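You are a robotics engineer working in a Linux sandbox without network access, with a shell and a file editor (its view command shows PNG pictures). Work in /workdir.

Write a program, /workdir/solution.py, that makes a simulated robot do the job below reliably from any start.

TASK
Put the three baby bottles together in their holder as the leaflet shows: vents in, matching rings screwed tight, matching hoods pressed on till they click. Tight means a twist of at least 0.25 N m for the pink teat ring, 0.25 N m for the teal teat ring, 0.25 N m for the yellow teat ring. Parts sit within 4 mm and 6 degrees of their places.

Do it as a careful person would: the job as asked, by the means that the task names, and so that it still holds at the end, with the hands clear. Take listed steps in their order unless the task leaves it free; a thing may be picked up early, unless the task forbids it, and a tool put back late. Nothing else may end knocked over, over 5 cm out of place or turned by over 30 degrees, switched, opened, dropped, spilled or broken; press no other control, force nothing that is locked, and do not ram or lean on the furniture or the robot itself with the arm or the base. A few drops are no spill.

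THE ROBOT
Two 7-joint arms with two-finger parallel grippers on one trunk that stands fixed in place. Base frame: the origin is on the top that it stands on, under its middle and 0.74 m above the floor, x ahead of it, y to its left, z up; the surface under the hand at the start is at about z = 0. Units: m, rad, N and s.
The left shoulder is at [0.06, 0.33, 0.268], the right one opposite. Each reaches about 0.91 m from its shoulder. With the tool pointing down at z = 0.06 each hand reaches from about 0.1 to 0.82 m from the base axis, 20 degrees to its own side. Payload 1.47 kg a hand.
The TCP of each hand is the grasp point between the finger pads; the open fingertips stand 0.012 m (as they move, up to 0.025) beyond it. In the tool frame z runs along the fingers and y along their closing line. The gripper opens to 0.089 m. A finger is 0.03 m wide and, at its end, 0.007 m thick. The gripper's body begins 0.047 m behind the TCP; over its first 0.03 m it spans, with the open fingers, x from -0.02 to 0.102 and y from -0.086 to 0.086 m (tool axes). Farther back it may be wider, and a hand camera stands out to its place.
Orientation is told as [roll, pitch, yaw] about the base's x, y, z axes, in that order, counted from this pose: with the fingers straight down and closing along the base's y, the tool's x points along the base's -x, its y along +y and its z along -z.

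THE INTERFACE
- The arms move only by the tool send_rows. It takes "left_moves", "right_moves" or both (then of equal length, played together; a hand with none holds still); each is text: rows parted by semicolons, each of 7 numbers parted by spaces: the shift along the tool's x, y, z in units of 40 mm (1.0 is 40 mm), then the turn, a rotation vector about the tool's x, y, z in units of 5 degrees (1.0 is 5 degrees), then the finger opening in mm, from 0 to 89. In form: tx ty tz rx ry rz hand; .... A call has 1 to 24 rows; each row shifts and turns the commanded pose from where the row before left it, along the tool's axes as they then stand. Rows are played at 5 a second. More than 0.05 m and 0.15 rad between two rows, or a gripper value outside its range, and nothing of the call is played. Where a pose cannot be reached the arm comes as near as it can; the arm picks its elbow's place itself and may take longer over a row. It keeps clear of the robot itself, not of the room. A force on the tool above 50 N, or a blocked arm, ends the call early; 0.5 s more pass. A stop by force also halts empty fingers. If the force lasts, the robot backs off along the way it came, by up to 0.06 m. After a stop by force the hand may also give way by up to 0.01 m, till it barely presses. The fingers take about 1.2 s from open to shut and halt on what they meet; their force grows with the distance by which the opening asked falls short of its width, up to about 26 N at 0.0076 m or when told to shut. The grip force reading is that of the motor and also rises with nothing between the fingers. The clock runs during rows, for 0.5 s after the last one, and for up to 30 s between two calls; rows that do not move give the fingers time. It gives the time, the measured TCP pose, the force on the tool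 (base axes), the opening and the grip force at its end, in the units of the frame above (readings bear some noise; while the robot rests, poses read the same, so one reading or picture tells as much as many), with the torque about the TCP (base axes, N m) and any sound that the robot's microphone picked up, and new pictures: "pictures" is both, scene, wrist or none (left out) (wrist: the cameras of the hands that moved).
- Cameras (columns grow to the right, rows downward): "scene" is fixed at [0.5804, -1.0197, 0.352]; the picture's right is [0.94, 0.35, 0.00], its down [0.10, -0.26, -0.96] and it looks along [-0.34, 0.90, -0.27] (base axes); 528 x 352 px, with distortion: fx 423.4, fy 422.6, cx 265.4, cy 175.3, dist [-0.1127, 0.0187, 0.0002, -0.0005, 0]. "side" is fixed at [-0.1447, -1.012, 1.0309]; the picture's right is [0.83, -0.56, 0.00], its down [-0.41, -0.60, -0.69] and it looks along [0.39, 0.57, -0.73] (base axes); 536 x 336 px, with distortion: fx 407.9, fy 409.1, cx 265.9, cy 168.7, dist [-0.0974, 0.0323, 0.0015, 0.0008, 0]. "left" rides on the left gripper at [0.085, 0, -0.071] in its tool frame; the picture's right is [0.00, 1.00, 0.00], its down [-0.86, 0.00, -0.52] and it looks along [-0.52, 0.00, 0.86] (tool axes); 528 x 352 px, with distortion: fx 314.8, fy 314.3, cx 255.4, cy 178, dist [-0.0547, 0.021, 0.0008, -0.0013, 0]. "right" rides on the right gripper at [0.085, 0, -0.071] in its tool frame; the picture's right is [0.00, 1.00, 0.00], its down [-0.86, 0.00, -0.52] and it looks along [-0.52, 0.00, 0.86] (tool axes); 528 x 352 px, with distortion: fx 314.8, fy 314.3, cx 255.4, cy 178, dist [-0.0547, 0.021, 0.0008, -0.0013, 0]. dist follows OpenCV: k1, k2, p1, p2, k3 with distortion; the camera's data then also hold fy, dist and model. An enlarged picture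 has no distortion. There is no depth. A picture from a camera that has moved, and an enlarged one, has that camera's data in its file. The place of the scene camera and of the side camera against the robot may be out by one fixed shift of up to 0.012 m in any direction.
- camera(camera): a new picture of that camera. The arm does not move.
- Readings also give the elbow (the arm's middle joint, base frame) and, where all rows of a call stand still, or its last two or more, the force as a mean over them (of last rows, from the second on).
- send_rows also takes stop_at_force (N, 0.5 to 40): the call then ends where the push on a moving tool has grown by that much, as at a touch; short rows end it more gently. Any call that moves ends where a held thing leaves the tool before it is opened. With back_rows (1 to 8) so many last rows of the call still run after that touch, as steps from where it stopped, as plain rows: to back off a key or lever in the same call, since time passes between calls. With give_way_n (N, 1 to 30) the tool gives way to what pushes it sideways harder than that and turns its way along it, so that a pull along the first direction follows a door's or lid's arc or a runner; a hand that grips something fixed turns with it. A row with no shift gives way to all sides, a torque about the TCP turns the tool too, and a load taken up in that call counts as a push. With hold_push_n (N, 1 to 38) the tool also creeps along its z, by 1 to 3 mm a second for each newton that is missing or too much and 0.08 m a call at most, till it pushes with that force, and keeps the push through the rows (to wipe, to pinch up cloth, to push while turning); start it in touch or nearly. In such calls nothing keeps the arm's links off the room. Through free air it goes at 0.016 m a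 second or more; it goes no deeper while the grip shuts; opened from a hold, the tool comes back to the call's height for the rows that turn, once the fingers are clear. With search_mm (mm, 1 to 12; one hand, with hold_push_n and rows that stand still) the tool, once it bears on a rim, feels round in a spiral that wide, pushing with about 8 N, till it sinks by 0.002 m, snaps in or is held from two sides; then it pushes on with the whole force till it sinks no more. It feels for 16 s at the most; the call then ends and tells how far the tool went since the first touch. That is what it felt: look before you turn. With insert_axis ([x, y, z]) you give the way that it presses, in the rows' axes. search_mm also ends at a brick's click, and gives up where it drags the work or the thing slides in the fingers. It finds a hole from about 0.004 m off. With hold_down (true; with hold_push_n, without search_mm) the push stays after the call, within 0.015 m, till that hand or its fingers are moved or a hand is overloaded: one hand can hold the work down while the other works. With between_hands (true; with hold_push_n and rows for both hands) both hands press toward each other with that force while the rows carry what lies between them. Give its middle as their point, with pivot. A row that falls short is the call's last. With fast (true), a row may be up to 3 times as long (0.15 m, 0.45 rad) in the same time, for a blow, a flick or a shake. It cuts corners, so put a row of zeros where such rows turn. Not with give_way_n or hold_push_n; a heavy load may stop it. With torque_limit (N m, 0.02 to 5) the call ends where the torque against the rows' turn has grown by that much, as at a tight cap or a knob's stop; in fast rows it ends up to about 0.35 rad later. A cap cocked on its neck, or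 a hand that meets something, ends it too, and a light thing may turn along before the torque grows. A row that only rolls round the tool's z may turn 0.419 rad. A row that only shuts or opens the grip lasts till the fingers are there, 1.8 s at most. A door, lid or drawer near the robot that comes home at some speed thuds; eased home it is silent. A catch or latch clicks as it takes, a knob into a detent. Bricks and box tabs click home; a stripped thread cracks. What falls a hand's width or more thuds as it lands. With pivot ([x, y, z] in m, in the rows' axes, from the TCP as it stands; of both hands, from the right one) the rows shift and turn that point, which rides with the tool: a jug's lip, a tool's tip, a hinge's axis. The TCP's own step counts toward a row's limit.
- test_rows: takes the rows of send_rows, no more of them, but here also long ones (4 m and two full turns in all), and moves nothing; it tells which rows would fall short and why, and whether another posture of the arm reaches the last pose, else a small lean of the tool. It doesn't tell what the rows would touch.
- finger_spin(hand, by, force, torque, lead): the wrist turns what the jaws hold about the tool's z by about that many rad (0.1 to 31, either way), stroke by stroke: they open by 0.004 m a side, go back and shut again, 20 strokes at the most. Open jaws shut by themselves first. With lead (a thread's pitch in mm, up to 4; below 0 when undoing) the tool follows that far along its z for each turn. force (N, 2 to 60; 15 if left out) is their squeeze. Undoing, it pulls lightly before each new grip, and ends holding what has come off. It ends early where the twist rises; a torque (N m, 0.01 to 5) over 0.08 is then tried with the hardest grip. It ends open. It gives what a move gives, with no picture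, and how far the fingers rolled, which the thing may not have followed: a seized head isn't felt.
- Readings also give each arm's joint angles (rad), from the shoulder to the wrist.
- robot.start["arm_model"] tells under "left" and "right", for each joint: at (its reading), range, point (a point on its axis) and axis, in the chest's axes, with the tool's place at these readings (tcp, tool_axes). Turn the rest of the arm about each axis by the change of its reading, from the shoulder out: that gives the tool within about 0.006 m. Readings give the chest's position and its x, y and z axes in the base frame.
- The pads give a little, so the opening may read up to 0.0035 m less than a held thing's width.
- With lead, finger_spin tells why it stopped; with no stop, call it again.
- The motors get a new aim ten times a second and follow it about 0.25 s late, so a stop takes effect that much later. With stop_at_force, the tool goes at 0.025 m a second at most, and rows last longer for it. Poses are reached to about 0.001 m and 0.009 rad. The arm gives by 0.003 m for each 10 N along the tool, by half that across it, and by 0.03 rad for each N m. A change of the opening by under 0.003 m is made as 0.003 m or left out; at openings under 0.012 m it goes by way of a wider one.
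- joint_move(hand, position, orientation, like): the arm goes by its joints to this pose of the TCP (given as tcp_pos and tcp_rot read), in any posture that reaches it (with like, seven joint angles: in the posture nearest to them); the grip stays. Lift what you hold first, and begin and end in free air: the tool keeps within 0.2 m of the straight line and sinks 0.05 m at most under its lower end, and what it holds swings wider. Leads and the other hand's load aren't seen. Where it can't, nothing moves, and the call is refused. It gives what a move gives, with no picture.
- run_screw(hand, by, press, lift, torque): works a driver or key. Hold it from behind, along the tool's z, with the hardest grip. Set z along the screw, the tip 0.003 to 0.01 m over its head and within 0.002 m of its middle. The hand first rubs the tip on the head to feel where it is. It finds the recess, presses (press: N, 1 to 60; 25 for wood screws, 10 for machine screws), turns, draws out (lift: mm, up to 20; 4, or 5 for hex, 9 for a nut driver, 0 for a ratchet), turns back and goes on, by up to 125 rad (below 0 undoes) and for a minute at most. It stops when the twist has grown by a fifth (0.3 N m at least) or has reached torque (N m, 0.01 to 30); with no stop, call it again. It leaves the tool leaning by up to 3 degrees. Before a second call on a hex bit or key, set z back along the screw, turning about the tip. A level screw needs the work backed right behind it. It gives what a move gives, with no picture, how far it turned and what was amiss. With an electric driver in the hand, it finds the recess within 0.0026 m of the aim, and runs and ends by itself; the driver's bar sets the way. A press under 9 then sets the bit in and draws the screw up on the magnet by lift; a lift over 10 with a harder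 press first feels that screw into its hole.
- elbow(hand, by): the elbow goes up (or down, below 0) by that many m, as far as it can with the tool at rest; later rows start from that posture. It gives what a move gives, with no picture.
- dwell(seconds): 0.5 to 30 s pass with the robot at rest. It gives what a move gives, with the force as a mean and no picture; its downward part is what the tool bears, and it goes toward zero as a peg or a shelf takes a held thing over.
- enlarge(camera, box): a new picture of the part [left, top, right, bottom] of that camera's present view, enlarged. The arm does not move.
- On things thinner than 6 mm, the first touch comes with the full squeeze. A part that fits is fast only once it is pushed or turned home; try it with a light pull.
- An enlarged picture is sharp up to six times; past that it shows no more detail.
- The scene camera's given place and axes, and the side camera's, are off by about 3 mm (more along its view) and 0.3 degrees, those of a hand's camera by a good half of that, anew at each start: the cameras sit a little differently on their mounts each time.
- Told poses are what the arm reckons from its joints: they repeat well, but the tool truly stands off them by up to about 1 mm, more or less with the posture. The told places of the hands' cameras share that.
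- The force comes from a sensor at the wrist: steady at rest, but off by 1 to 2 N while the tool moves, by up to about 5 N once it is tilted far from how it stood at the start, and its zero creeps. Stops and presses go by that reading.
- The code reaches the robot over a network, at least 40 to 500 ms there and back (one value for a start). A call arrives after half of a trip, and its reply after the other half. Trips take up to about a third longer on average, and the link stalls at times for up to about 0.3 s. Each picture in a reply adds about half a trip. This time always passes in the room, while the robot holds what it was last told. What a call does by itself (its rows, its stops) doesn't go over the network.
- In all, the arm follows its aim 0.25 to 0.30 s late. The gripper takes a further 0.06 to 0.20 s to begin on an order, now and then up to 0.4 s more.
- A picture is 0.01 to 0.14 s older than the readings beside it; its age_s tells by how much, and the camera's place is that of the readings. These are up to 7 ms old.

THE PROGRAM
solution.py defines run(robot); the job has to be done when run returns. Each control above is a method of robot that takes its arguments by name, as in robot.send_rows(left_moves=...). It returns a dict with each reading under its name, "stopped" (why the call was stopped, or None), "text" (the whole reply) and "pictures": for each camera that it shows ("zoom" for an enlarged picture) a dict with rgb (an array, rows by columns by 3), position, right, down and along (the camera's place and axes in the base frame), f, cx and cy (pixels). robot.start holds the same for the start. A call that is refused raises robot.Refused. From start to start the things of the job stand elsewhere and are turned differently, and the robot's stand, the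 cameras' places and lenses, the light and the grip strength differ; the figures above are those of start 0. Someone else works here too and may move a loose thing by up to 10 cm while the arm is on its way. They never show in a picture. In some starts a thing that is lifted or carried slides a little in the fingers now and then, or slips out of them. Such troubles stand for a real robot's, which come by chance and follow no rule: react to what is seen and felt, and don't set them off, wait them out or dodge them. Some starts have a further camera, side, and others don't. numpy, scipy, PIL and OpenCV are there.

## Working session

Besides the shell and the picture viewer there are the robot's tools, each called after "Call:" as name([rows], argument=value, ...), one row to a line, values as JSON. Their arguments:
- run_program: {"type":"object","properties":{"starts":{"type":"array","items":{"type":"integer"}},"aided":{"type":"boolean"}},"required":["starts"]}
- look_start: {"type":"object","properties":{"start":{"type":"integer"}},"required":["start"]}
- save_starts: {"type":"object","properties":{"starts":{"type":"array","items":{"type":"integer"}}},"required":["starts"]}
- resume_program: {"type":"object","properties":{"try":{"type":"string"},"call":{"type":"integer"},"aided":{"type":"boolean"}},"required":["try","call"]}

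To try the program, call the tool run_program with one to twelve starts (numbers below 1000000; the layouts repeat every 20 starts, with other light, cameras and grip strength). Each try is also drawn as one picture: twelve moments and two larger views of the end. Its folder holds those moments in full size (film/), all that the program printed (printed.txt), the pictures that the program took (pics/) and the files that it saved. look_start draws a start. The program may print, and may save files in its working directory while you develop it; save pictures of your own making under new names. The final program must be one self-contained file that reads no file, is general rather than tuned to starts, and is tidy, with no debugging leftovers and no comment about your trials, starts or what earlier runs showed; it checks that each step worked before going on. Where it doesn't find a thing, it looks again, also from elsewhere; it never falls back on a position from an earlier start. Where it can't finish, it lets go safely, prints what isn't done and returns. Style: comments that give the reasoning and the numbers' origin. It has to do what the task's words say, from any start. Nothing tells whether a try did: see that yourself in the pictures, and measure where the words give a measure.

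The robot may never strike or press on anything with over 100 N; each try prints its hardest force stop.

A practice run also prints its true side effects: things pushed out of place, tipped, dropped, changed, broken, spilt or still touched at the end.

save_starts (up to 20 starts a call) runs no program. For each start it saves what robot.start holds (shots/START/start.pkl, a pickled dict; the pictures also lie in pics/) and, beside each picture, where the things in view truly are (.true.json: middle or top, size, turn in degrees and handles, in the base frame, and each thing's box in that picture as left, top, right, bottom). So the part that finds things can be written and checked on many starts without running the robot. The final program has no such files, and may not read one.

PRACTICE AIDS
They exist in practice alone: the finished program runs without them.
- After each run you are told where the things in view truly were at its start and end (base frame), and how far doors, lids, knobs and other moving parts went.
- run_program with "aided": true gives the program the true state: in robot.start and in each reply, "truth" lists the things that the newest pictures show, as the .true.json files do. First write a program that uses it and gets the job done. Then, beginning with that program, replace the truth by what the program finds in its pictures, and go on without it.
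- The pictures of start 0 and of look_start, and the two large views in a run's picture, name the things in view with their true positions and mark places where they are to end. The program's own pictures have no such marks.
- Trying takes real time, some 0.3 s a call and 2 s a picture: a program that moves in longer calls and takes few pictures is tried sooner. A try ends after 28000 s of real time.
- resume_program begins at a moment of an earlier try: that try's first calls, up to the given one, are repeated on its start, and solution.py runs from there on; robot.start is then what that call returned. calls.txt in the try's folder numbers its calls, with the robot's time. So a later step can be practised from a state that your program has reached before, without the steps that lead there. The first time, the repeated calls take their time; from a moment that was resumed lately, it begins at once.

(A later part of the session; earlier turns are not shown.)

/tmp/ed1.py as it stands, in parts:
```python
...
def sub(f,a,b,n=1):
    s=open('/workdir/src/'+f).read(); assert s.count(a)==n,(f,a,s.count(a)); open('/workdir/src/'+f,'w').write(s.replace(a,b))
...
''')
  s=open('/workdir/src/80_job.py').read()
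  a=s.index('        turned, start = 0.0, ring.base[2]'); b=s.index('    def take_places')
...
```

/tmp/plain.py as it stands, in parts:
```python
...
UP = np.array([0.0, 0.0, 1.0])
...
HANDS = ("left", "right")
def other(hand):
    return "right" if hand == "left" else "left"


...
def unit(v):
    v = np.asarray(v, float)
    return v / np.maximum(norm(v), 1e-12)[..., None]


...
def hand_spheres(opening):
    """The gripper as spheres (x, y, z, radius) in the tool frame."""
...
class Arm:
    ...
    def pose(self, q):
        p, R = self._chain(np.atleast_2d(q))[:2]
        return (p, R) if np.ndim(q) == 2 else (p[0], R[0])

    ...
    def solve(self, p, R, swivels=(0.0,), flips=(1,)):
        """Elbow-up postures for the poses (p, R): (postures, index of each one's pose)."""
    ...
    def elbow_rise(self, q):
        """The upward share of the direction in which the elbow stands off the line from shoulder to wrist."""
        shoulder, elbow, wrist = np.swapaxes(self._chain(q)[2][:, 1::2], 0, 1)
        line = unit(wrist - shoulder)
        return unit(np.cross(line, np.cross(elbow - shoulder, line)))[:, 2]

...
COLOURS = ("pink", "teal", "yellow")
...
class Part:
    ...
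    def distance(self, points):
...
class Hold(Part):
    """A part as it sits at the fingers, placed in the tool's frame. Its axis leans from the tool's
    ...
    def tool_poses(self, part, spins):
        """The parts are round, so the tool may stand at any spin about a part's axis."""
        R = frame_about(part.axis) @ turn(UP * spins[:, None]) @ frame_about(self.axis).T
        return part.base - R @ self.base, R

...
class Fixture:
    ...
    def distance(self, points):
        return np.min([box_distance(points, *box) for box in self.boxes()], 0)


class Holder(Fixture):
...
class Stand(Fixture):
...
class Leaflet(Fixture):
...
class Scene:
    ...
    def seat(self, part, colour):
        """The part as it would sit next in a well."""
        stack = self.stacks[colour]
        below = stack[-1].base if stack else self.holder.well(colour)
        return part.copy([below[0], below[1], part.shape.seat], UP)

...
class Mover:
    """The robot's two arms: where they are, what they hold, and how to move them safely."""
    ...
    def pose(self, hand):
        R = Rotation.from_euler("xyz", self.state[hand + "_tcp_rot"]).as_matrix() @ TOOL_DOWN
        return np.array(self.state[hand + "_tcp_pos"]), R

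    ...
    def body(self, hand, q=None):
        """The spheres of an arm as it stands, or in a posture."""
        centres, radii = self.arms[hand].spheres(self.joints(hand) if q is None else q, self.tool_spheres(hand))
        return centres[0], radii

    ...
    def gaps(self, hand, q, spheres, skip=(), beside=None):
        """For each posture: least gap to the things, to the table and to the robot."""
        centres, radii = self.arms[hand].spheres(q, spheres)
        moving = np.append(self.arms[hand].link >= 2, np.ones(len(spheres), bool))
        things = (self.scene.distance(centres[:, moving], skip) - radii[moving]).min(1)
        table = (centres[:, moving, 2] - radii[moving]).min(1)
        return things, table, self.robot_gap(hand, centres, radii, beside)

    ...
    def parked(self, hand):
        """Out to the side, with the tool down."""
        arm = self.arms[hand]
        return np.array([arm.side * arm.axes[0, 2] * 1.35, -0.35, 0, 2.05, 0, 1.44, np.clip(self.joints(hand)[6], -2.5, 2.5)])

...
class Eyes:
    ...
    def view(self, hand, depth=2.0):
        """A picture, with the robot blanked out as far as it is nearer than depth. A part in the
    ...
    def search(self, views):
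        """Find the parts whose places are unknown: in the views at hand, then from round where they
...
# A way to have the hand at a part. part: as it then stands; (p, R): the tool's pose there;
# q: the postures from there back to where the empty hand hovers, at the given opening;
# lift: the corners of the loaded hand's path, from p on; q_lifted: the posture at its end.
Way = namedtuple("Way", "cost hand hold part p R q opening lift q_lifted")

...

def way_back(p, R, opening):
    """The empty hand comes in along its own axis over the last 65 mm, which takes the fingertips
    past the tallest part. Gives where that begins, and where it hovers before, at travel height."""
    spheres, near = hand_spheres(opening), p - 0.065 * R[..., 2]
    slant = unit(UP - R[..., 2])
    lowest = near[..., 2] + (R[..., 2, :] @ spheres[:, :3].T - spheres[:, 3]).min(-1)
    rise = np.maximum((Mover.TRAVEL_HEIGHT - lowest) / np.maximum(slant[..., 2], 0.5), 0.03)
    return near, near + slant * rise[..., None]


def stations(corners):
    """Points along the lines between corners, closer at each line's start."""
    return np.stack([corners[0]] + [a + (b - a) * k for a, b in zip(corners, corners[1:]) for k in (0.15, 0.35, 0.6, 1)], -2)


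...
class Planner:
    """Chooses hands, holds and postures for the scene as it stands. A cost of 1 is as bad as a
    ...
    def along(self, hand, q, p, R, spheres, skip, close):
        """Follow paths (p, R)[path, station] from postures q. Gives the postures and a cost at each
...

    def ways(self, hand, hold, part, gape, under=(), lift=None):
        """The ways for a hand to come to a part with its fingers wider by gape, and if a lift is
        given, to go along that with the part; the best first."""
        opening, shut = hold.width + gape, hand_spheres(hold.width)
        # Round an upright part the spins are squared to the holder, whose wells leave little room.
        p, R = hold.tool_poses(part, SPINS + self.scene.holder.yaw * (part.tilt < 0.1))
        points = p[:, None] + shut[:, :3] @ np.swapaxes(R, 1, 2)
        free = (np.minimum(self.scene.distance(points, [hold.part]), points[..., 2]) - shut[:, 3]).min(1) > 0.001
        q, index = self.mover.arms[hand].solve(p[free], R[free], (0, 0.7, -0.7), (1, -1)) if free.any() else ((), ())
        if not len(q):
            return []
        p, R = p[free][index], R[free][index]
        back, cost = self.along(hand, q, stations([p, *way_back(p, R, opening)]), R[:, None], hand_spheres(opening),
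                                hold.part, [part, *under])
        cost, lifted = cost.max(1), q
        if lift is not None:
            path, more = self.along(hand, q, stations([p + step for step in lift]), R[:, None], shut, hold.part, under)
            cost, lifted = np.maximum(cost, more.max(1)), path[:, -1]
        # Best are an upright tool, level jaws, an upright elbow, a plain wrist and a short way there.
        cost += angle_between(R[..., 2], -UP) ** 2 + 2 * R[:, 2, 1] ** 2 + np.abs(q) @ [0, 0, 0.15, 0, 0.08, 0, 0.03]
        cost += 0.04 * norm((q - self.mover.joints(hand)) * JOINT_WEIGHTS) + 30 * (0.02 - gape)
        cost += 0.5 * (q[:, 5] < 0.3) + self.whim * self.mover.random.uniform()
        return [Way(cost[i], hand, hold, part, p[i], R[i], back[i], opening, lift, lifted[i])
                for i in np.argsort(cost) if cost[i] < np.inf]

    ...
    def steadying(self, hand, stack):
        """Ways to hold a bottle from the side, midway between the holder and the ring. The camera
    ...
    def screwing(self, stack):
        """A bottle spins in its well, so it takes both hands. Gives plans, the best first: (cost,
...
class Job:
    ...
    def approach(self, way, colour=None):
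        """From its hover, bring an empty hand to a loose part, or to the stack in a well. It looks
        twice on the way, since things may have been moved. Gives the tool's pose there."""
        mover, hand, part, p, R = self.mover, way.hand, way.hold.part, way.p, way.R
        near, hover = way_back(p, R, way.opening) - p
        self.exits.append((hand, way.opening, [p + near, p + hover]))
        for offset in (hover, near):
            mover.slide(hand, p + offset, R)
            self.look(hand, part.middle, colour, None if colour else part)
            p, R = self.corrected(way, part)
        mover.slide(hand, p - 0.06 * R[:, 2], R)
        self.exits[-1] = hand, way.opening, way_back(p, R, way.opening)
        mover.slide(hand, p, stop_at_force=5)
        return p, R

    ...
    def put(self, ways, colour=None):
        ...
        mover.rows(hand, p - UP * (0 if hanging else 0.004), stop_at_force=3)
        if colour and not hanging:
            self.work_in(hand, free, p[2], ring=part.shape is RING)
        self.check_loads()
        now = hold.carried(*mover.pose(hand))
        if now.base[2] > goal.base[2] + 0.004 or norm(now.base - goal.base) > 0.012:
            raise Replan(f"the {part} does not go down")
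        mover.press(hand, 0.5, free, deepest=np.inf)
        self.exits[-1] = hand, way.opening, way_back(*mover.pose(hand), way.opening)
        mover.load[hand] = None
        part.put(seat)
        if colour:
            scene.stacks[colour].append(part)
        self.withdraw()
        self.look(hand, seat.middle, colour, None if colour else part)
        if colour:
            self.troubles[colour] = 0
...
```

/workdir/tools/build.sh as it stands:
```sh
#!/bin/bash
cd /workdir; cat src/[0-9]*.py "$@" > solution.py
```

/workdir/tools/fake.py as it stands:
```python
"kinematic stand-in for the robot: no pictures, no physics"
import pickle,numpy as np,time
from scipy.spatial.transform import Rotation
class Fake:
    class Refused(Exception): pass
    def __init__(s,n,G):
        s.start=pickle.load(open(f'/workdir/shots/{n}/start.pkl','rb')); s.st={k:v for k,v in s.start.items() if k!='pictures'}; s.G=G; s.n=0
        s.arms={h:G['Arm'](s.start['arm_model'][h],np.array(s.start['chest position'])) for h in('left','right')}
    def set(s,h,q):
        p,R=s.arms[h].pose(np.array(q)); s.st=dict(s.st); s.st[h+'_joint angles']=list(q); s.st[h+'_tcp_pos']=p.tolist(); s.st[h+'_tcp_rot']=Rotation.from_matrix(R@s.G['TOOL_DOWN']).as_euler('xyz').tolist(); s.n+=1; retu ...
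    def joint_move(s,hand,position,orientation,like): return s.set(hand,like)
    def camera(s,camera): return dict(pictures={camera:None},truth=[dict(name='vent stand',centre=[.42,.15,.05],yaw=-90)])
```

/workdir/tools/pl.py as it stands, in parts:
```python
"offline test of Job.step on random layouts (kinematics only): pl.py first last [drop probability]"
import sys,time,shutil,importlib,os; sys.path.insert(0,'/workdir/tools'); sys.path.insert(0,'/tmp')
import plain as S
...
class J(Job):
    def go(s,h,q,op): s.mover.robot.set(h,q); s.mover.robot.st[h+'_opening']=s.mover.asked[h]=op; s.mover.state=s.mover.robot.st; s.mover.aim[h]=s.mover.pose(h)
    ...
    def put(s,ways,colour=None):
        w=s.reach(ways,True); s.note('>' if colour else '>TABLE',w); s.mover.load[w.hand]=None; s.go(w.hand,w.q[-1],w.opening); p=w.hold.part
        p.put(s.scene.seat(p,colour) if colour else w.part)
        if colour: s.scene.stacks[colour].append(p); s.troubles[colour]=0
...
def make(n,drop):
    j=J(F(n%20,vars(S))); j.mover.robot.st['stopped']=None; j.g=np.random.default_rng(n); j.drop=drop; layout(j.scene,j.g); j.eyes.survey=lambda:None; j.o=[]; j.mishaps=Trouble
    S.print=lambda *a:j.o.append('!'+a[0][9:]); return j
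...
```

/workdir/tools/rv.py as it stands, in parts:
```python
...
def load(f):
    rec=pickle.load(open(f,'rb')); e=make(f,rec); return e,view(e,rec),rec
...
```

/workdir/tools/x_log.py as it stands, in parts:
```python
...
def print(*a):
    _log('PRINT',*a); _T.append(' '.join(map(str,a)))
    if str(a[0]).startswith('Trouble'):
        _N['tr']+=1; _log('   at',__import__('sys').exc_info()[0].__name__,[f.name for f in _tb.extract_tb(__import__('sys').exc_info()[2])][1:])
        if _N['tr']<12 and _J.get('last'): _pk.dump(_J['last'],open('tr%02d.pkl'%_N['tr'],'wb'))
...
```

```bash
cd /workdir && cat > /tmp/st2.py <<'E'
import re,glob,numpy as np
R=[]
for f in sorted(glob.glob('runs/03[0-9]_start*/log.txt')):
    mode=None
    for l in open(f):
        m=re.search(r'#\d+ (pick|put|screw|click|push) ',l)
        if m: mode=m.group(1)
        m=re.search(r'look (\d+) (.*) moved .* ev ([-\d.]+)/([-\d.]+) edge (\d+)/(\d+) err (.*)',l)
        if m and mode in('pick','push'):
            r=int(m.group(5))/max(int(m.group(6)),1); R.append(r)
            if r<.85 or float(m.group(4))<.85: print(f[5:16],l.strip()[20:150])
print(len(R),np.percentile(R,[1,5,10,50]))
E
python3 /tmp/st2.py
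```

```text
030_start0/ ok 6 teal bottle moved [-0.6  0.6  0.1] ev 0.49/0.80 edge 84/92 err [-0.6  0.8  0. ] tilt 0/0
030_start0/ ok 7 teal bottle moved [-0.1 -0.   0.1] ev 0.50/0.80 edge 103/110 err [-0.7  0.7  0.1] tilt 0/0
030_start0/ look 54 yellow teat ring moved [-0.3  0.3  0. ] ev 0.71/0.88 edge 88/112 err [-0.5  0.1 -0.8] tilt 0/0
030_start12 ook 6 teal bottle moved [ 0.2 -0.   0. ] ev 0.65/0.84 edge 108/113 err [-0.5  0.8 -0. ] tilt 0/0
030_start12 look 47 teal teat ring moved [-0.4 -0.2 -0.1] ev 0.75/0.90 edge 110/136 err [-0.1 -0.7 -0.7] tilt 0/0
030_start12 look 48 teal teat ring moved [0. 0. 0.] ev -0.95/-0.96 edge 0/177 err [69.9 62.3 -0.7] tilt 0/1
030_start12 look 50 teal teat ring moved [ 0.  -0.  -0.1] ev 0.76/0.82 edge 110/140 err [-1.6  0.6 -0.8] tilt 0/0
030_start3/ ook 6 teal bottle moved [-0.2 -0.1  0. ] ev 0.53/0.91 edge 75/92 err [-0.2  0.2  0.1] tilt 0/0
030_start3/ look 45 teal teat ring moved [ 0.2 -0.2 -0.1] ev 0.63/0.84 edge 128/144 err [ 0.6  0.  -0.8] tilt 0/0
030_start3/ look 46 teal teat ring moved [ 0.2 -0.  -0.2] ev 0.54/0.71 edge 137/187 err [ 0.8 -0.  -1. ] tilt 0/0
030_start3/ look 55 yellow teat ring moved [ 0.2 -0.2 -0.1] ev 0.80/0.87 edge 96/130 err [ 0.3  0.2 -0.9] tilt 0/0
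030_start6/ ook 6 teal bottle moved [-0.2  0.   0. ] ev 0.50/0.87 edge 69/92 err [-0.6 -0.6  0. ] tilt 0/0
030_start6/ ook 7 teal bottle moved [-0.2 -0.2  0. ] ev 0.52/0.88 edge 87/108 err [-0.8 -0.8  0. ] tilt 0/0
030_start7/ look 32 pink teat ring moved [0. 0. 0.] ev -0.94/-0.89 edge 8/180 err [49.8 16.2 -0.8] tilt 0/0
030_start9/ look 50 yellow teat ring moved [-0.1 -0.2 -0. ] ev 0.75/0.88 edge 149/188 err [-0.2 -0.5 -0.7] tilt 0/0
031_start1/ look 48 teal teat ring moved [-0.1 -0.1 -0. ] ev 0.78/0.87 edge 146/186 err [-0.7 -0.7 -0.7] tilt 0/0
031_start1/ look 56 yellow teat ring moved [-0.7 -1.   0. ] ev 0.73/0.84 edge 132/142 err [ 0.  -0.8 -0.7] tilt 0/0
031_start1/ look 57 yellow teat ring moved [0.4 0.2 0. ] ev 0.69/0.81 edge 163/186 err [ 0.4 -0.6 -0.7] tilt 0/0
031_start1/  look 74 teal hood moved [ 0.2 -3.7 -0.2] ev 0.71/0.69 edge 59/89 err [-5.   7.1  1.2] tilt 88/112
031_start1/  look 75 teal hood moved [ 1.  -1.7 -1.8] ev 0.73/0.70 edge 84/129 err [-4.   5.4 -0.5] tilt 90/112
031_start1/  look 76 teal hood moved [0.3 1.5 1.8] ev 0.70/0.69 edge 56/88 err [-5.   6.7  0. ] tilt 88/112
031_start1/  look 77 teal hood moved [ 0.2 -1.4 -1.8] ev 0.75/0.72 edge 83/129 err [-4.8  5.3 -1.8] tilt 86/112
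031_start1/  look 78 teal hood moved [ 1.6 -0.6 -4.6] ev 0.69/0.62 edge 53/97 err [-2.4  7.4 -8.2] tilt 88/110
031_start1/  look 79 teal hood moved [ 0.7  1.9 -1.2] ev 0.56/0.51 edge 62/95 err [-1.7  9.3 -9.3] tilt 94/110
031_start1/  look 80 yellow hood moved [ 0.4  0.8 -0. ] ev 0.71/0.77 edge 90/95 err [ 0.6  0.2 -0.4] tilt 0/0
031_start1/  look 81 yellow hood moved [ 0.5  0.  -0.2] ev 0.80/0.84 edge 127/128 err [ 1.2  0.2 -0.6] tilt 0/0
031_start1/  look 87 teal hood moved [-0.5 -0.8  1.4] ev 0.58/0.52 edge 62/90 err [-2.2  8.5 -8. ] tilt 93/110
031_start1/  look 88 teal hood moved [-1.2 -0.5 -0.3] ev 0.59/0.54 edge 65/123 err [-3.4  8.1 -8.3] tilt 94/110
031_start10 ook 11 yellow bottle moved [ 0.1 -0.3  0. ] ev 0.59/0.67 edge 111/113 err [ 0.2 -0.5 -0.3] tilt 0/0
031_start10 ook 12 yellow bottle moved [-0.3 -0.1 -0. ] ev 0.60/0.69 edge 127/130 err [-0.1 -0.6 -0.3] tilt 0/0
031_start10 look 42 pink teat ring moved [0. 0. 0.] ev -0.60/-0.97 edge 1/109 err [-15.5  82.   -0.9] tilt 0/0
031_start11 look 44 teal teat ring moved [ 0.7 -0.4 -0. ] ev 0.58/0.80 edge 115/143 err [ 1.3 -0.3 -0.9] tilt 0/0
031_start11 look 45 teal teat ring moved [-0.6 -0.6  0. ] ev 0.78/0.92 edge 155/183 err [ 0.7 -0.8 -0.8] tilt 0/0
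031_start11  look 71 teal hood moved [ 1.2  0.4 -0. ] ev 0.65/0.74 edge 96/96 err [ 1.3  0.8 -0.2] tilt 0/0
031_start11  look 72 teal hood moved [-1.  -1.   0.2] ev 0.76/0.80 edge 126/127 err [ 0.3 -0.2  0.1] tilt 0/0
031_start11  look 73 teal hood moved [-0.6 -0.6  0. ] ev 0.77/0.80 edge 79/93 err [-0.2 -0.7 -0.2] tilt 0/0
031_start11  look 74 teal hood moved [0.2 0.  0. ] ev 0.77/0.79 edge 103/131 err [ 0.1 -0.7 -0.2] tilt 0/0
031_start13 look 54 yellow teat ring moved [-0.1 -0.1  0. ] ev 0.87/0.96 edge 105/136 err [-0.4  0.7 -0.5] tilt 0/0
031_start15 look 45 teal teat ring moved [-0.2 -0.5 -0.1] ev 0.65/0.81 edge 100/140 err [-1.2 -0.8 -0.3] tilt 0/0
031_start15 look 46 teal teat ring moved [0. 0. 0.] ev -0.92/-0.97 edge 0/172 err [-59.2 -42.8  -0.3] tilt 0/0
031_start17 look 41 teal teat ring moved [ 0.1 -0.1 -0. ] ev 0.82/0.93 edge 155/184 err [-0.7 -0.2 -0.8] tilt 0/0
031_start18 look 49 yellow teat ring moved [-0.4 -0.   0. ] ev 0.79/0.92 edge 107/142 err [-0.4 -1.5 -0.8] tilt 0/0
031_start18 look 50 yellow teat ring moved [-0.6 -0.4  0. ] ev 0.75/0.91 edge 111/156 err [-1.  -2.  -0.8] tilt 0/0
031_start2/ look 40 teal teat ring moved [ 0.1 -0.1 -0. ] ev 0.64/0.80 edge 105/141 err [-1.  -0.6 -0.6] tilt 0/0
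031_start2/ look 41 teal teat ring moved [-0.1 -0.2 -0.1] ev 0.69/0.80 edge 144/177 err [-1.1 -0.8 -0.7] tilt 0/0
031_start4/ ook 6 teal bottle moved [-0.4 -0.4  0.1] ev 0.37/0.66 edge 68/92 err [ 0.  -0.2  0. ] tilt 0/0
031_start4/ ook 7 teal bottle moved [0.  0.1 0.1] ev 0.41/0.70 edge 87/110 err [ 0.  -0.1  0.1] tilt 0/0
031_start4/ look 26 blue vent moved [0. 0. 0.] ev 0.06/0.06 edge 14/117 err [58.2 26.6 -1.5] tilt 78/83
031_start5/ ook 11 yellow bottle moved [-0.7 -0.2  0. ] ev 0.17/0.83 edge 43/58 err [ 0.7  0.3 -0.1] tilt 0/0
031_start5/ ook 12 yellow bottle moved [-0.1 -0.1  0. ] ev 0.22/0.79 edge 64/73 err [ 0.6  0.2 -0. ] tilt 0/0
031_start5/ look 43 teal teat ring moved [ 0.2  0.  -0.2] ev 0.72/0.88 edge 149/185 err [-0.3 -0.8 -1. ] tilt 0/0
031_start5/  look 75 yellow hood moved [ 0.1 -0.2  0.1] ev 0.83/0.83 edge 119/131 err [ 0.8  0.1 -0.1] tilt 0/0
461 [0.36493642 0.78494624 0.86021505 0.97191011]
```

```bash
cd /workdir && cp solution.py /tmp/plain.py && cat > /tmp/lay.py <<'E'
import json,glob,numpy as np
def truth(n):
    T={}
    for f in glob.glob(f'/workdir/shots/{n}/pics/*.true.json'):
        d=json.load(open(f)); d=d if isinstance(d,list) else d.get('things',d)
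        for t in d: T.setdefault((t['name'],tuple(t['centre'])),t)
    return list(T.values())
if __name__=='__main__':
  for n in range(20):
    T=truth(n); print(n,[(t['name'][:12],t['centre'][:2],t.get('yaw')) for t in T if t['name'] in('bottle holder','vent stand') or 'leaf' in t['name'] or 'instr' in t['name']],len(T))
E
python3 /tmp/lay.py; grep -h "surveyed" runs/03*/log.txt | head -0; for d in runs/03*_start*; do echo -n "$d "; grep -m1 "put .* bottle" $d/log.txt | cut -c1-0; grep -A1 "screw" $d/log.txt | grep approach | awk '{printf "%s%s/%s ",$5,$9,$11}'; echo; done 2>/dev/null | head -0; python3 - <<'E'
import pickle
s=pickle.load(open('/workdir/shots/0/start.pkl','rb')); print(s['arm_model']['right']['range'])
E
```

```text
0 [('bottle holde', [0.313, -0.167], -88.0), ('vent stand', [0.457, 0.115], -88.0), ('leaflet', [0.666, -0.167], -90.0)] 15
1 [('bottle holde', [0.306, -0.09], -97.0), ('vent stand', [0.405, 0.396], -85.0), ('leaflet', [0.675, -0.039], -86.0)] 15
2 [('bottle holde', [0.381, -0.191], -22.0), ('vent stand', [0.464, 0.138], -101.0), ('leaflet', [0.67, -0.127], -91.0)] 15
3 [('bottle holde', [0.315, -0.122], 91.0), ('vent stand', [0.415, 0.15], -90.0), ('leaflet', [0.68, -0.159], -92.0)] 15
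4 [('bottle holde', [0.241, -0.053], 166.0), ('vent stand', [0.457, 0.165], -91.0), ('leaflet', [0.688, -0.113], -90.0)] 15
5 [('bottle holde', [0.243, -0.146], -89.0), ('leaflet', [0.625, -0.078], -85.0), ('vent stand', [0.376, 0.108], -93.0)] 15
6 [('bottle holde', [0.326, -0.152], -95.0), ('vent stand', [0.444, 0.115], -107.0), ('leaflet', [0.664, -0.032], -88.0)] 15
7 [('bottle holde', [0.289, 0.147], -174.0), ('vent stand', [0.415, 0.35], -90.0), ('leaflet', [0.662, 0.017], -84.0)] 15
8 [('bottle holde', [0.311, -0.128], -90.0), ('vent stand', [0.415, 0.15], -90.0), ('leaflet', [0.634, -0.051], -95.0)] 15
9 [('bottle holde', [0.333, -0.123], -86.0), ('vent stand', [0.437, 0.146], -87.0), ('leaflet', [0.692, -0.137], -89.0)] 15
10 [('bottle holde', [0.307, -0.135], -92.0), ('vent stand', [0.416, 0.142], -92.0), ('leaflet', [0.672, -0.111], -86.0)] 15
11 [('bottle holde', [0.244, 0.009], -22.0), ('vent stand', [0.415, 0.25], -90.0), ('leaflet', [0.659, 0.066], -94.0)] 15
12 [('bottle holde', [0.235, -0.058], 158.0), ('vent stand', [0.314, 0.243], -95.0), ('leaflet', [0.627, -0.016], -86.0)] 15
13 [('bottle holde', [0.306, -0.123], -87.0), ('leaflet', [0.662, -0.233], -88.0), ('vent stand', [0.379, 0.149], -90.0)] 15
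14 [('bottle holde', [0.332, 0.096], -89.0), ('vent stand', [0.382, 0.394], -89.0), ('leaflet', [0.674, 0.131], -87.0)] 15
15 [('bottle holde', [0.134, -0.037], 84.0), ('leaflet', [0.563, -0.094], -85.0), ('vent stand', [0.349, 0.185], -100.0)] 15
16 [('bottle holde', [0.29, -0.171], 96.0), ('leaflet', [0.635, -0.199], -96.0), ('vent stand', [0.397, 0.134], -91.0)] 15
17 [('bottle holde', [0.341, -0.014], 99.0), ('vent stand', [0.415, 0.3], -90.0), ('leaflet', [0.658, 0.014], -92.0)] 15
18 [('bottle holde', [0.209, -0.065], 55.0), ('vent stand', [0.415, 0.25], -90.0), ('leaflet', [0.669, 0.016], -92.0)] 15
19 [('bottle holde', [0.321, -0.133], -88.0), ('vent stand', [0.444, 0.176], -82.0), ('leaflet', [0.669, -0.201], -92.0)] 15
[[-3.05433, 3.05433], [-2.02458, 2.05949], [-3.05433, 3.05433], [-0.05236, 3.15905], [-3.05433, 3.05433], [-1.65806, 3.10669], [-3.05433, 3.05433]]
```

```bash
cd /workdir && cat > tools/sc.py <<'E'
"screwing feasibility for a holder pose: sc.scene(x,y,yaw) -> job"
import sys,time; sys.path.insert(0,'/workdir/tools'); sys.path.insert(0,'/tmp')
from pl import *
np.set_printoptions(precision=3,suppress=True,linewidth=200)
def scene(x,y,yaw,stand=(.457,.25,-91),leaf=(.66,-.1,-90),rings=3):
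    j=make(0,0); sc=j.scene
    for p in sc.parts: p.seen=False
    sc.holder=Holder((x,y),np.radians(yaw)); sc.holder.order=list(COLOURS); sc.stand=Stand(stand[:2],np.radians(stand[2])); sc.leaflet=Leaflet(leaf[:2],np.radians(leaf[2]))
    for k,p in enumerate(sc.parts[:9]):
        c=COLOURS[k%3]; p.put(sc.seat(p,c)); sc.stacks[c].append(p)
    for h in HANDS: j.go(h,j.mover.parked(h),.089)
    return j
if __name__=='__main__':
    j=scene(*map(float,sys.argv[1:4]))
    for c in COLOURS:
        t=time.process_time(); P=Planner(j.mover); st=j.scene.stacks[c]
        print(c,st[0].base,{h:[(round(np.degrees(w.hold.lean)),round(np.degrees(np.arctan2(-w.R[1,2],-w.R[0,2]))),round(w.cost,1)) for w in P.steadying(h,st)][:12] for h in HANDS})
        pl=P.screwing(st); print('  plans',len(pl),[(round(a,1),w.hand,round(np.degrees(w.hold.lean)),L) for a,w,L,s in pl[:4]],'%.1fs'%(time.process_time()-t))
E
export OMP_NUM_THREADS=1; python3 tools/sc.py .241 -.053 166; python3 tools/sc.py .235 -.058 158;  python3 tools/sc.py .134 -.037 84
```

```text
pink [ 0.324 -0.074  0.008] {'left': [(-48, 1, np.float64(1.2)), (-48, 16, np.float64(1.2)), (-48, 31, np.float64(1.2)), (-48, 46, np.float64(1.2)), (-48, 1, np.float64(1.2)), (-48, 16, np.float64(1.2)), (-48, 31, np.float64(1.3)), (-60, 16, np.float64(1.6)), (-48, 46, np.float64(1.3)), (-60, 31, np.float64(1.6)), (-60, 46, np.float64(1.6)), (-48, 1, np.float64(1.3))], 'right': [(-48, 31, np.float64(1.1)), (-48, 16, np.float64(1.1)), (-48, 46, np.float64(1.1)), (-48, 1, np.float64(1.1)), (-48, -14, np.float64(1.1)), (-48, -29, np.float64(1.2)), (-48, -44, np.float64(1.2)), (-48, -59, np.float64(1.2)), (-48, 1, np.float64(1.2)), (-48, 16, np.float64(1.2)), (-48, -14, np.float64(1.2)), (-48, -29, np.float64(1.2))]}
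  plans 34 [(np.float64(2.8), 'left', 0, np.float64(2.0)), (np.float64(2.8), 'left', 0, np.float64(2.0)), (np.float64(2.8), 'left', 0, np.float64(2.0)), (np.float64(2.8), 'left', 0, np.float64(2.0))] 4.4s
teal [ 0.241 -0.053  0.008] {'left': [(-60, 76, np.float64(1.9)), (-60, 76, np.float64(1.9)), (-60, 76, np.float64(2.0)), (-48, 76, np.float64(1.9)), (-48, 76, np.float64(1.9)), (-48, 76, np.float64(2.0))], 'right': [(-60, 76, np.float64(1.7)), (-60, 76, np.float64(1.8)), (-60, 76, np.float64(1.9)), (-48, 76, np.float64(1.7)), (-48, 76, np.float64(1.8)), (-48, 76, np.float64(1.9)), (-48, -104, np.float64(2.1))]}
  plans 4 [(np.float64(3.0), 'right', 0, np.float64(2.0)), (np.float64(3.1), 'right', 0, np.float64(2.0)), (np.float64(3.2), 'right', 0, np.float64(2.0)), (np.float64(8.9), 'left', 0, np.float64(0.25))] 2.1s
yellow [ 0.158 -0.032  0.008] {'left': [], 'right': [(-48, 76, np.float64(1.7)), (-48, 76, np.float64(1.8)), (-48, 76, np.float64(1.9))]}
  plans 0 [] 1.6s
pink [ 0.315 -0.09   0.008] {'left': [(-48, -7, np.float64(1.2)), (-48, 8, np.float64(1.2)), (-48, 23, np.float64(1.2)), (-48, 38, np.float64(1.2)), (-48, -7, np.float64(1.2)), (-48, 8, np.float64(1.2)), (-48, 23, np.float64(1.3)), (-48, 38, np.float64(1.3)), (-60, 8, np.float64(1.6)), (-60, 23, np.float64(1.6)), (-60, 38, np.float64(1.6)), (-48, -7, np.float64(1.3))], 'right': [(-48, 23, np.float64(1.1)), (-48, 8, np.float64(1.1)), (-48, 38, np.float64(1.1)), (-48, -7, np.float64(1.1)), (-48, -22, np.float64(1.1)), (-48, -37, np.float64(1.2)), (-48, -52, np.float64(1.2)), (-48, -67, np.float64(1.2)), (-48, 8, np.float64(1.2)), (-48, -7, np.float64(1.2)), (-48, 23, np.float64(1.2)), (-48, -22, np.float64(1.2))]}
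  plans 36 [(np.float64(2.8), 'left', 0, np.float64(2.0)), (np.float64(2.8), 'left', 0, np.float64(2.0)), (np.float64(2.8), 'left', 0, np.float64(2.0)), (np.float64(2.8), 'left', 0, np.float64(2.0))] 4.3s
teal [ 0.235 -0.058  0.008] {'left': [(-60, 68, np.float64(1.8)), (-60, 68, np.float64(1.9)), (-60, 68, np.float64(2.0)), (-48, 68, np.float64(1.9)), (-48, 68, np.float64(1.9)), (-48, 68, np.float64(2.0))], 'right': [(-60, 68, np.float64(1.7)), (-60, 68, np.float64(1.8)), (-60, 68, np.float64(1.9)), (-48, 68, np.float64(1.7)), (-48, 68, np.float64(1.8)), (-48, 68, np.float64(1.9))]}
  plans 9 [(np.float64(3.0), 'right', 0, np.float64(2.0)), (np.float64(3.1), 'right', 0, np.float64(2.0)), (np.float64(3.2), 'right', 0, np.float64(2.0)), (np.float64(3.3), 'right', -15, np.float64(1.75))] 2.7s
yellow [ 0.155 -0.026  0.008] {'left': [(-60, 68, np.float64(2.2)), (-48, 68, np.float64(1.9)), (-48, 68, np.float64(2.0)), (-48, 68, np.float64(2.0)), (-60, 68, np.float64(2.5)), (-48, 83, np.float64(2.6))], 'right': [(-60, 68, np.float64(1.7)), (-60, 68, np.float64(1.8)), (-60, 68, np.float64(1.9)), (-48, 68, np.float64(1.7)), (-48, 68, np.float64(1.8)), (-48, 68, np.float64(1.9))]}
  plans 4 [(np.float64(3.4), 'right', 0, np.float64(2.0)), (np.float64(3.6), 'right', 0, np.float64(2.0)), (np.float64(5.4), 'left', -15, np.float64(0.5)), (np.float64(9.3), 'right', 0, np.float64(0.25))] 2.4s
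pink [ 0.125 -0.123  0.008] {'left': [(-48, -36, np.float64(1.4)), (-48, -21, np.float64(1.4)), (-60, -21, np.float64(1.7)), (-48, -36, np.float64(1.4)), (-48, -21, np.float64(1.4)), (-60, -6, np.float64(1.8)), (-60, -21, np.float64(1.8)), (-48, -36, np.float64(1.5)), (-60, -6, np.float64(1.8)), (-48, -21, np.float64(1.5)), (-60, -21, np.float64(1.9)), (-60, -6, np.float64(1.9))], 'right': [(-60, -36, np.float64(1.6)), (-48, -36, np.float64(1.3)), (-60, -36, np.float64(1.7)), (-48, -21, np.float64(1.4)), (-60, -21, np.float64(1.7)), (-60, -6, np.float64(1.7)), (-60, -36, np.float64(1.7)), (-48, -21, np.float64(1.4)), (-60, -21, np.float64(1.8)), (-48, -36, np.float64(1.5)), (-60, -6, np.float64(1.8)), (-48, -21, np.float64(1.5))]}
  plans 29 [(np.float64(2.9), 'left', 0, np.float64(2.0)), (np.float64(3.0), 'left', 0, np.float64(2.0)), (np.float64(3.0), 'left', 0, np.float64(2.0)), (np.float64(3.0), 'left', 0, np.float64(2.0))] 3.7s
teal [ 0.134 -0.037  0.008] {'left': [(-60, -6, np.float64(1.8)), (-60, -6, np.float64(1.8)), (-60, -6, np.float64(1.9)), (-48, -6, np.float64(1.8)), (-48, -6, np.float64(1.8)), (-48, -6, np.float64(1.9))], 'right': [(-60, -6, np.float64(1.8)), (-60, -6, np.float64(1.8)), (-60, -6, np.float64(1.9)), (-48, -6, np.float64(1.8)), (-48, -6, np.float64(1.8)), (-48, -6, np.float64(1.9))]}
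  plans 9 [(np.float64(3.0), 'right', 0, np.float64(2.0)), (np.float64(3.0), 'left', 0, np.float64(2.0)), (np.float64(3.1), 'right', 0, np.float64(2.0)), (np.float64(3.1), 'left', 0, np.float64(2.0))] 2.0s
yellow [0.143 0.049 0.008] {'left': [(-48, 24, np.float64(1.2)), (-48, 39, np.float64(1.2)), (-60, 24, np.float64(1.6)), (-48, 24, np.float64(1.3)), (-48, 39, np.float64(1.3)), (-60, 39, np.float64(1.6)), (-60, 24, np.float64(1.7)), (-48, 39, np.float64(1.4)), (-48, 24, np.float64(1.4)), (-48, 9, np.float64(1.4)), (-60, 39, np.float64(1.7)), (-60, 54, np.float64(1.7))], 'right': [(-48, 54, np.float64(1.2)), (-48, 39, np.float64(1.2)), (-48, 24, np.float64(1.2)), (-48, 39, np.float64(1.2)), (-48, 54, np.float64(1.2)), (-48, 24, np.float64(1.3)), (-60, 39, np.float64(1.6)), (-60, 24, np.float64(1.6)), (-48, 54, np.float64(1.3)), (-48, 39, np.float64(1.3)), (-60, 39, np.float64(1.6)), (-60, 24, np.float64(1.6))]}
  plans 43 [(np.float64(2.8), 'left', 0, np.float64(2.0)), (np.float64(2.8), 'right', 0, np.float64(2.0)), (np.float64(2.8), 'right', 0, np.float64(2.0)), (np.float64(2.8), 'left', 0, np.float64(2.0))] 4.2s
```

```bash
cd /workdir && cat > /tmp/a.py <<'E'
import sys; sys.path.insert(0,'/workdir/tools')
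from sc import *
j=scene(.241,-.053,166); m=j.mover; sc=j.scene; st=sc.stacks['yellow']
for hand in HANDS:
  arm=m.arms[hand]
  for lean in (-72,-66,-60,-54,-48,-42,-36,40,50,60,75,88):
    hold=Hold(st[0],np.radians(lean),.058,0,.010,.056); sp=np.radians(np.arange(0,360,7.5))+sc.holder.yaw
    p,R=hold.tool_poses(st[0],sp); S_=hand_spheres(.068); pts=p[:,None]+S_[:,:3]@np.swapaxes(R,1,2)
    g=(np.minimum(sc.distance(pts,[st[0]]),pts[...,2])-S_[:,3]).min(1); out=[]
    for k in np.nonzero(g>.001)[0]:
        q,i=arm.solve(p[k:k+1],R[k:k+1],(0,.5,-.5,1,-1,1.5,-1.5),(1,-1))
        b=round(np.degrees(np.arctan2(-R[k,1,2],-R[k,0,2])))
        if not len(q): out.append('%d:noik'%b); continue
        th,tb,rb=m.gaps(hand,q,S_,[st[0]],m.body(other(hand),m.parked(other(hand)))); sc_=np.minimum(rb-.01,th-.0025); i=sc_.argmax()
        out.append('%d:%.0f/%.0f(s%.1f e%.1f)'%(b,th[i]*1e3,rb[i]*1e3,q[i,2],arm.elbow_rise(q[i:i+1])[0]))
    print(hand,lean,' '.join(out))
E
python3 /tmp/a.py
```

```text
left -72 
left -66 
left -60 -119:3/5(s-1.4 e0.1) -112:11/-6(s0.0 e1.0) -104:13/-5(s0.0 e1.0) -97:3/-6(s-0.5 e0.9) 68:3/67(s-0.0 e1.0) 76:13/57(s-0.0 e1.0) 83:6/62(s-0.5 e1.0)
left -54 -119:3/16(s0.0 e1.0) -112:9/7(s0.5 e0.9) -104:9/-1(s-0.5 e0.9) 76:9/64(s-0.0 e1.0) 83:4/14(s1.0 e0.6)
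left -48 -112:3/15(s0.0 e1.0) -104:3/3(s-0.5 e1.0) 76:3/72(s-0.0 e1.0) 83:3/79(s-0.0 e1.0)
left -42 
left -36 
left 40 
left 50 
left 60 -119:3/5(s-1.4 e0.1) -112:11/-6(s-0.5 e0.9) -104:12/-5(s-0.5 e0.9) -97:3/-6(s-0.5 e0.9) 68:3/108(s0.0 e0.8) 76:12/72(s0.0 e0.8) 83:6/43(s0.0 e0.7)
left 75 -112:2/-31(s-0.5 e0.9) -104:-12/-30(s1.5 e-0.0) -97:-8/-13(s1.5 e-0.0) 68:9/86(s0.0 e0.7) 76:13/58(s0.0 e0.6) 83:11/26(s-1.2 e0.7)
left 88 -112:-24/-40(s-1.5 e-0.1) -104:-26/-39(s1.5 e-0.0) -97:-27/-19(s1.5 e-0.0) -89:-5/10(s1.0 e0.5) 61:1/127(s0.5 e0.5) 68:11/78(s0.5 e0.4) 76:13/36(s0.5 e0.3) 83:14/27(s0.9 e0.5) 91:2/19(s0.8 e0.5)
right -72 
right -66 
right -60 -119:3/-13(s1.5 e0.7) -112:noik -104:noik -97:3/4(s-1.5 e0.7) 68:3/82(s0.0 e1.0) 76:13/62(s0.0 e1.0) 83:6/48(s0.0 e1.0)
right -54 -119:3/13(s0.0 e1.0) -112:noik -104:noik 76:9/63(s0.0 e1.0) 83:4/51(s0.0 e1.0)
right -48 -112:3/22(s-1.0 e0.9) -104:3/23(s-1.4 e0.7) 76:3/71(s0.0 e1.0) 83:3/60(s0.0 e1.0)
right -42 
right -36 
right 40 
right 50 
right 60 -119:3/-13(s1.5 e0.7) -112:noik -104:noik -97:3/4(s-1.5 e0.7) 68:3/82(s1.0 e0.7) 76:12/62(s1.0 e0.7) 83:6/48(s1.0 e0.7)
right 75 -112:noik -104:noik -97:9/-56(s0.4 e-0.1) 68:9/104(s1.0 e0.6) 76:13/84(s1.0 e0.6) 83:11/32(s-0.5 e0.9)
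right 88 -112:12/-43(s0.4 e0.2) -104:13/-42(s-0.0 e0.5) -97:11/-22(s0.5 e0.6) -89:1/7(s0.7 e-0.3) 61:1/94(s0.5 e0.9) 68:11/86(s0.5 e0.9) 76:13/60(s-0.5 e0.9) 83:14/45(s-0.5 e0.9) 91:2/26(s-0.5 e0.9)
```

```bash
cd /workdir && cat > /tmp/ed2.py <<'E'
import sys; sys.path.insert(0,'/tmp')
from ed1 import sub
P='/workdir/src/70_plans.py'; J='/workdir/src/80_job.py'
sub(P,'''# q: the postures from there back to where the empty hand hovers, at the given opening;
# lift: the corners of the loaded hand's path, from p on; q_lifted: the posture at its end.
Way = namedtuple("Way", "cost hand hold part p R q opening lift q_lifted")''',
'''# back, q: the corners of the empty hand's path from p back to where it hovers, and its postures;
# lift, q_lifted: the corners of the loaded hand's path from p on, and the posture at its end.
Way = namedtuple("Way", "cost hand hold part p R opening back q lift q_lifted")''')
sub(P,'''def way_back(p, R, opening):
    """The empty hand comes in along its own axis over the last 65 mm, which takes the fingertips
    past the tallest part. Gives where that begins, and where it hovers before, at travel height."""
    spheres, near = hand_spheres(opening), p - 0.065 * R[..., 2]
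    slant = unit(UP - R[..., 2])
    lowest = near[..., 2] + (R[..., 2, :] @ spheres[:, :3].T - spheres[:, 3]).min(-1)
    rise = np.maximum((Mover.TRAVEL_HEIGHT - lowest) / np.maximum(slant[..., 2], 0.5), 0.03)
    return near, near + slant * rise[..., None]
''','''def way_back(p, R, opening, slant=None):
    """The empty hand comes in along its own axis over the last 65 mm, which takes the fingertips
    past the tallest part. Gives where that begins and where it hovers before, at travel height,
    both counted from p. Unless a slant is given, it comes down so that the part stays in view."""
    spheres, near = hand_spheres(opening), -0.065 * R[..., 2]
    slant = unit(UP - R[..., 2] if slant is None else slant)
    lowest = (p + near)[..., 2] + (R[..., 2, :] @ spheres[:, :3].T - spheres[:, 3]).min(-1)
    rise = np.maximum((Mover.TRAVEL_HEIGHT - lowest) / np.maximum(slant[..., 2], 0.5), 0.03)
    return np.stack([near, near + slant * rise[..., None]])
''')
sub(P,'def ways(self, hand, hold, part, gape, under=(), lift=None):','def ways(self, hand, hold, part, gape, under=(), lift=None, slant=None):')
sub(P,'''        back, cost = self.along(hand, q, stations([p, *way_back(p, R, opening)]), R[:, None], hand_spheres(opening),
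                                hold.part, [part, *under])
''','''        back = way_back(p, R, opening, slant)
        postures, cost = self.along(hand, q, stations([p, *(p + back)]), R[:, None], hand_spheres(opening),
                                    hold.part, [part, *under])
''')
sub(P,'Way(cost[i], hand, hold, part, p[i], R[i], back[i], opening, lift, lifted[i])','Way(cost[i], hand, hold, part, p[i], R[i], opening, back[:, i], postures[i], lift, lifted[i])')
sub(J,'''        near, hover = way_back(p, R, way.opening) - p
        self.exits.append((hand, way.opening, [p + near, p + hover]))
        for offset in (hover, near):
''','''        self.exits.append((hand, way.opening, p + way.back))
        for offset in way.back[::-1]:
''')
sub(J,'self.exits[-1] = hand, way.opening, way_back(p, R, way.opening)','self.exits[-1] = hand, way.opening, p + way.back')
sub(J,'self.exits[-1] = hand, way.opening, way_back(*mover.pose(hand), way.opening)','self.exits[-1] = hand, way.opening, mover.pose(hand)[0] + way.back')
E
python3 /tmp/ed2.py && tools/build.sh && cp solution.py /tmp/plain.py && cat > /tmp/a.py <<'E'
import sys; sys.path.insert(0,'/workdir/tools')
from sc import *
j=scene(.241,-.053,166); m=j.mover; sc=j.scene; st=sc.stacks['yellow']; P=Planner(m)
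for hand in HANDS:
  for lean in (-60,-48,60,75):
    for name,sl in (('def',None),('up',UP),('fw',np.array([1,0,1.]))):
        W=P.ways(hand,Hold(st[0],np.radians(lean),.058,0,.010,.056),st[0],.012,st[1:],slant=sl)
        print(hand,lean,name,[(round(np.degrees(np.arctan2(-w.R[1,2],-w.R[0,2]))),round(float(w.cost),1),round(float(w.q[0,2]),1)) for w in W])
E
python3 /tmp/a.py
```

```text
left -72 
left -66 
left -60 -119:3/5(s-1.4 e0.1) -112:11/-6(s0.0 e1.0) -104:13/-5(s0.0 e1.0) -97:3/-6(s-0.5 e0.9) 68:3/67(s-0.0 e1.0) 76:13/57(s-0.0 e1.0) 83:6/62(s-0.5 e1.0)
left -54 -119:3/16(s0.0 e1.0) -112:9/7(s0.5 e0.9) -104:9/-1(s-0.5 e0.9) 76:9/64(s-0.0 e1.0) 83:4/14(s1.0 e0.6)
left -48 -112:3/15(s0.0 e1.0) -104:3/3(s-0.5 e1.0) 76:3/72(s-0.0 e1.0) 83:3/79(s-0.0 e1.0)
left -42 
left -36 
left 40 
left 50 
left 60 -119:3/5(s-1.4 e0.1) -112:11/-6(s-0.5 e0.9) -104:12/-5(s-0.5 e0.9) -97:3/-6(s-0.5 e0.9) 68:3/108(s0.0 e0.8) 76:12/72(s0.0 e0.8) 83:6/43(s0.0 e0.7)
left 75 -112:2/-31(s-0.5 e0.9) -104:-12/-30(s1.5 e-0.0) -97:-8/-13(s1.5 e-0.0) 68:9/86(s0.0 e0.7) 76:13/58(s0.0 e0.6) 83:11/26(s-1.2 e0.7)
left 88 -112:-24/-40(s-1.5 e-0.1) -104:-26/-39(s1.5 e-0.0) -97:-27/-19(s1.5 e-0.0) -89:-5/10(s1.0 e0.5) 61:1/127(s0.5 e0.5) 68:11/78(s0.5 e0.4) 76:13/36(s0.5 e0.3) 83:14/27(s0.9 e0.5) 91:2/19(s0.8 e0.5)
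right -72 
right -66 
right -60 -119:3/-13(s1.5 e0.7) -112:noik -104:noik -97:3/4(s-1.5 e0.7) 68:3/82(s0.0 e1.0) 76:13/62(s0.0 e1.0) 83:6/48(s0.0 e1.0)
right -54 -119:3/13(s0.0 e1.0) -112:noik -104:noik 76:9/63(s0.0 e1.0) 83:4/51(s0.0 e1.0)
right -48 -112:3/22(s-1.0 e0.9) -104:3/23(s-1.4 e0.7) 76:3/71(s0.0 e1.0) 83:3/60(s0.0 e1.0)
right -42 
right -36 
right 40 
right 50 
right 60 -119:3/-13(s1.5 e0.7) -112:noik -104:noik -97:3/4(s-1.5 e0.7) 68:3/82(s1.0 e0.7) 76:12/62(s1.0 e0.7) 83:6/48(s1.0 e0.7)
right 75 -112:noik -104:noik -97:9/-56(s0.4 e-0.1) 68:9/104(s1.0 e0.6) 76:13/84(s1.0 e0.6) 83:11/32(s-0.5 e0.9)
right 88 -112:12/-43(s0.4 e0.2) -104:13/-42(s-0.0 e0.5) -97:11/-22(s0.5 e0.6) -89:1/7(s0.7 e-0.3) 61:1/94(s0.5 e0.9) 68:11/86(s0.5 e0.9) 76:13/60(s-0.5 e0.9) 83:14/45(s-0.5 e0.9) 91:2/26(s-0.5 e0.9)Traceback (most recent call last):
  File "/tmp/ed2.py", line 4, in <module>
    sub(P,'''# q: the postures from there back to where the empty hand hovers, at the given opening;
    ~~~^^^^^^^^^^^^^^^^^^^^^^^^^^^^^^^^^^^^^^^^^^^^^^^^^^^^^^^^^^^^^^^^^^^^^^^^^^^^^^^^^^^^^^^^^^^^^
    # lift: the corners of the loaded hand's path, from p on; q_lifted: the posture at its end.
    ^^^^^^^^^^^^^^^^^^^^^^^^^^^^^^^^^^^^^^^^^^^^^^^^^^^^^^^^^^^^^^^^^^^^^^^^^^^^^^^^^^^^^^^^^^^
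    ...<2 lines>...
    # lift, q_lifted: the corners of the loaded hand's path from p on, and the posture at its end.
    ^^^^^^^^^^^^^^^^^^^^^^^^^^^^^^^^^^^^^^^^^^^^^^^^^^^^^^^^^^^^^^^^^^^^^^^^^^^^^^^^^^^^^^^^^^^^^^
    Way = namedtuple("Way", "cost hand hold part p R opening back q lift q_lifted")''')
    ^^^^^^^^^^^^^^^^^^^^^^^^^^^^^^^^^^^^^^^^^^^^^^^^^^^^^^^^^^^^^^^^^^^^^^^^^^^^^^^^^^^
  File "/tmp/ed1.py", line 3, in sub
    s=open('/workdir/src/'+f).read(); assert s.count(a)==n,(f,a,s.count(a)); open('/workdir/src/'+f,'w').write(s.replace(a,b))
      ~~~~^^^^^^^^^^^^^^^^^^^
FileNotFoundError: [Errno 2] No such file or directory: '/workdir/src//workdir/src/70_plans.py'
```

```bash
cd /workdir && cp -r src /tmp/src_031 && sed -i "s#P='/workdir/src/70_plans.py'; J='/workdir/src/80_job.py'#P='70_plans.py'; J='80_job.py'#" /tmp/ed2.py && python3 /tmp/ed2.py && tools/build.sh && cp solution.py /tmp/plain.py
cat > /tmp/a.py <<'E'
import sys; sys.path.insert(0,'/workdir/tools')
from sc import *
j=scene(.241,-.053,166); m=j.mover; sc=j.scene; st=sc.stacks['yellow']; P=Planner(m)
for hand in HANDS:
  for lean in (-60,-48,60,75):
    for name,sl in (('def',None),('up',UP),('fw',np.array([1,0,1.]))):
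        W=P.ways(hand,Hold(st[0],np.radians(lean),.058,0,.010,.056),st[0],.012,st[1:],slant=sl)
        print(hand,lean,name,[(round(np.degrees(np.arctan2(-w.R[1,2],-w.R[0,2]))),round(float(w.cost),1),round(float(w.q[0,2]),1)) for w in W])
E
python3 /tmp/a.py
```

```text
left -60 def []
left -60 up []
left -60 fw []
left -48 def []
left -48 up []
left -48 fw [(76, 1.9, -0.0), (76, 2.2, -0.7)]
left 60 def [(76, 2.3, 0.0), (76, 2.5, 0.7)]
left 60 up [(76, 2.3, 0.0), (76, 2.5, 0.7)]
left 60 fw [(76, 2.3, 0.0), (76, 2.5, 0.7)]
left 75 def [(76, 3.0, 0.6)]
left 75 up [(76, 3.2, 0.6)]
left 75 fw [(76, 3.0, 0.6)]
right -60 def []
right -60 up []
right -60 fw [(76, 1.9, 0.0), (76, 2.0, 0.7)]
right -48 def [(76, 1.7, 0.0), (76, 1.8, 0.7), (76, 1.9, -0.7)]
right -48 up [(76, 1.7, 0.0), (76, 1.8, 0.7), (76, 1.9, -0.7)]
right -48 fw [(76, 1.7, 0.0), (76, 1.8, 0.7), (76, 1.9, -0.7)]
right 60 def []
right 60 up []
right 60 fw []
right 75 def []
right 75 up []
right 75 fw []
```

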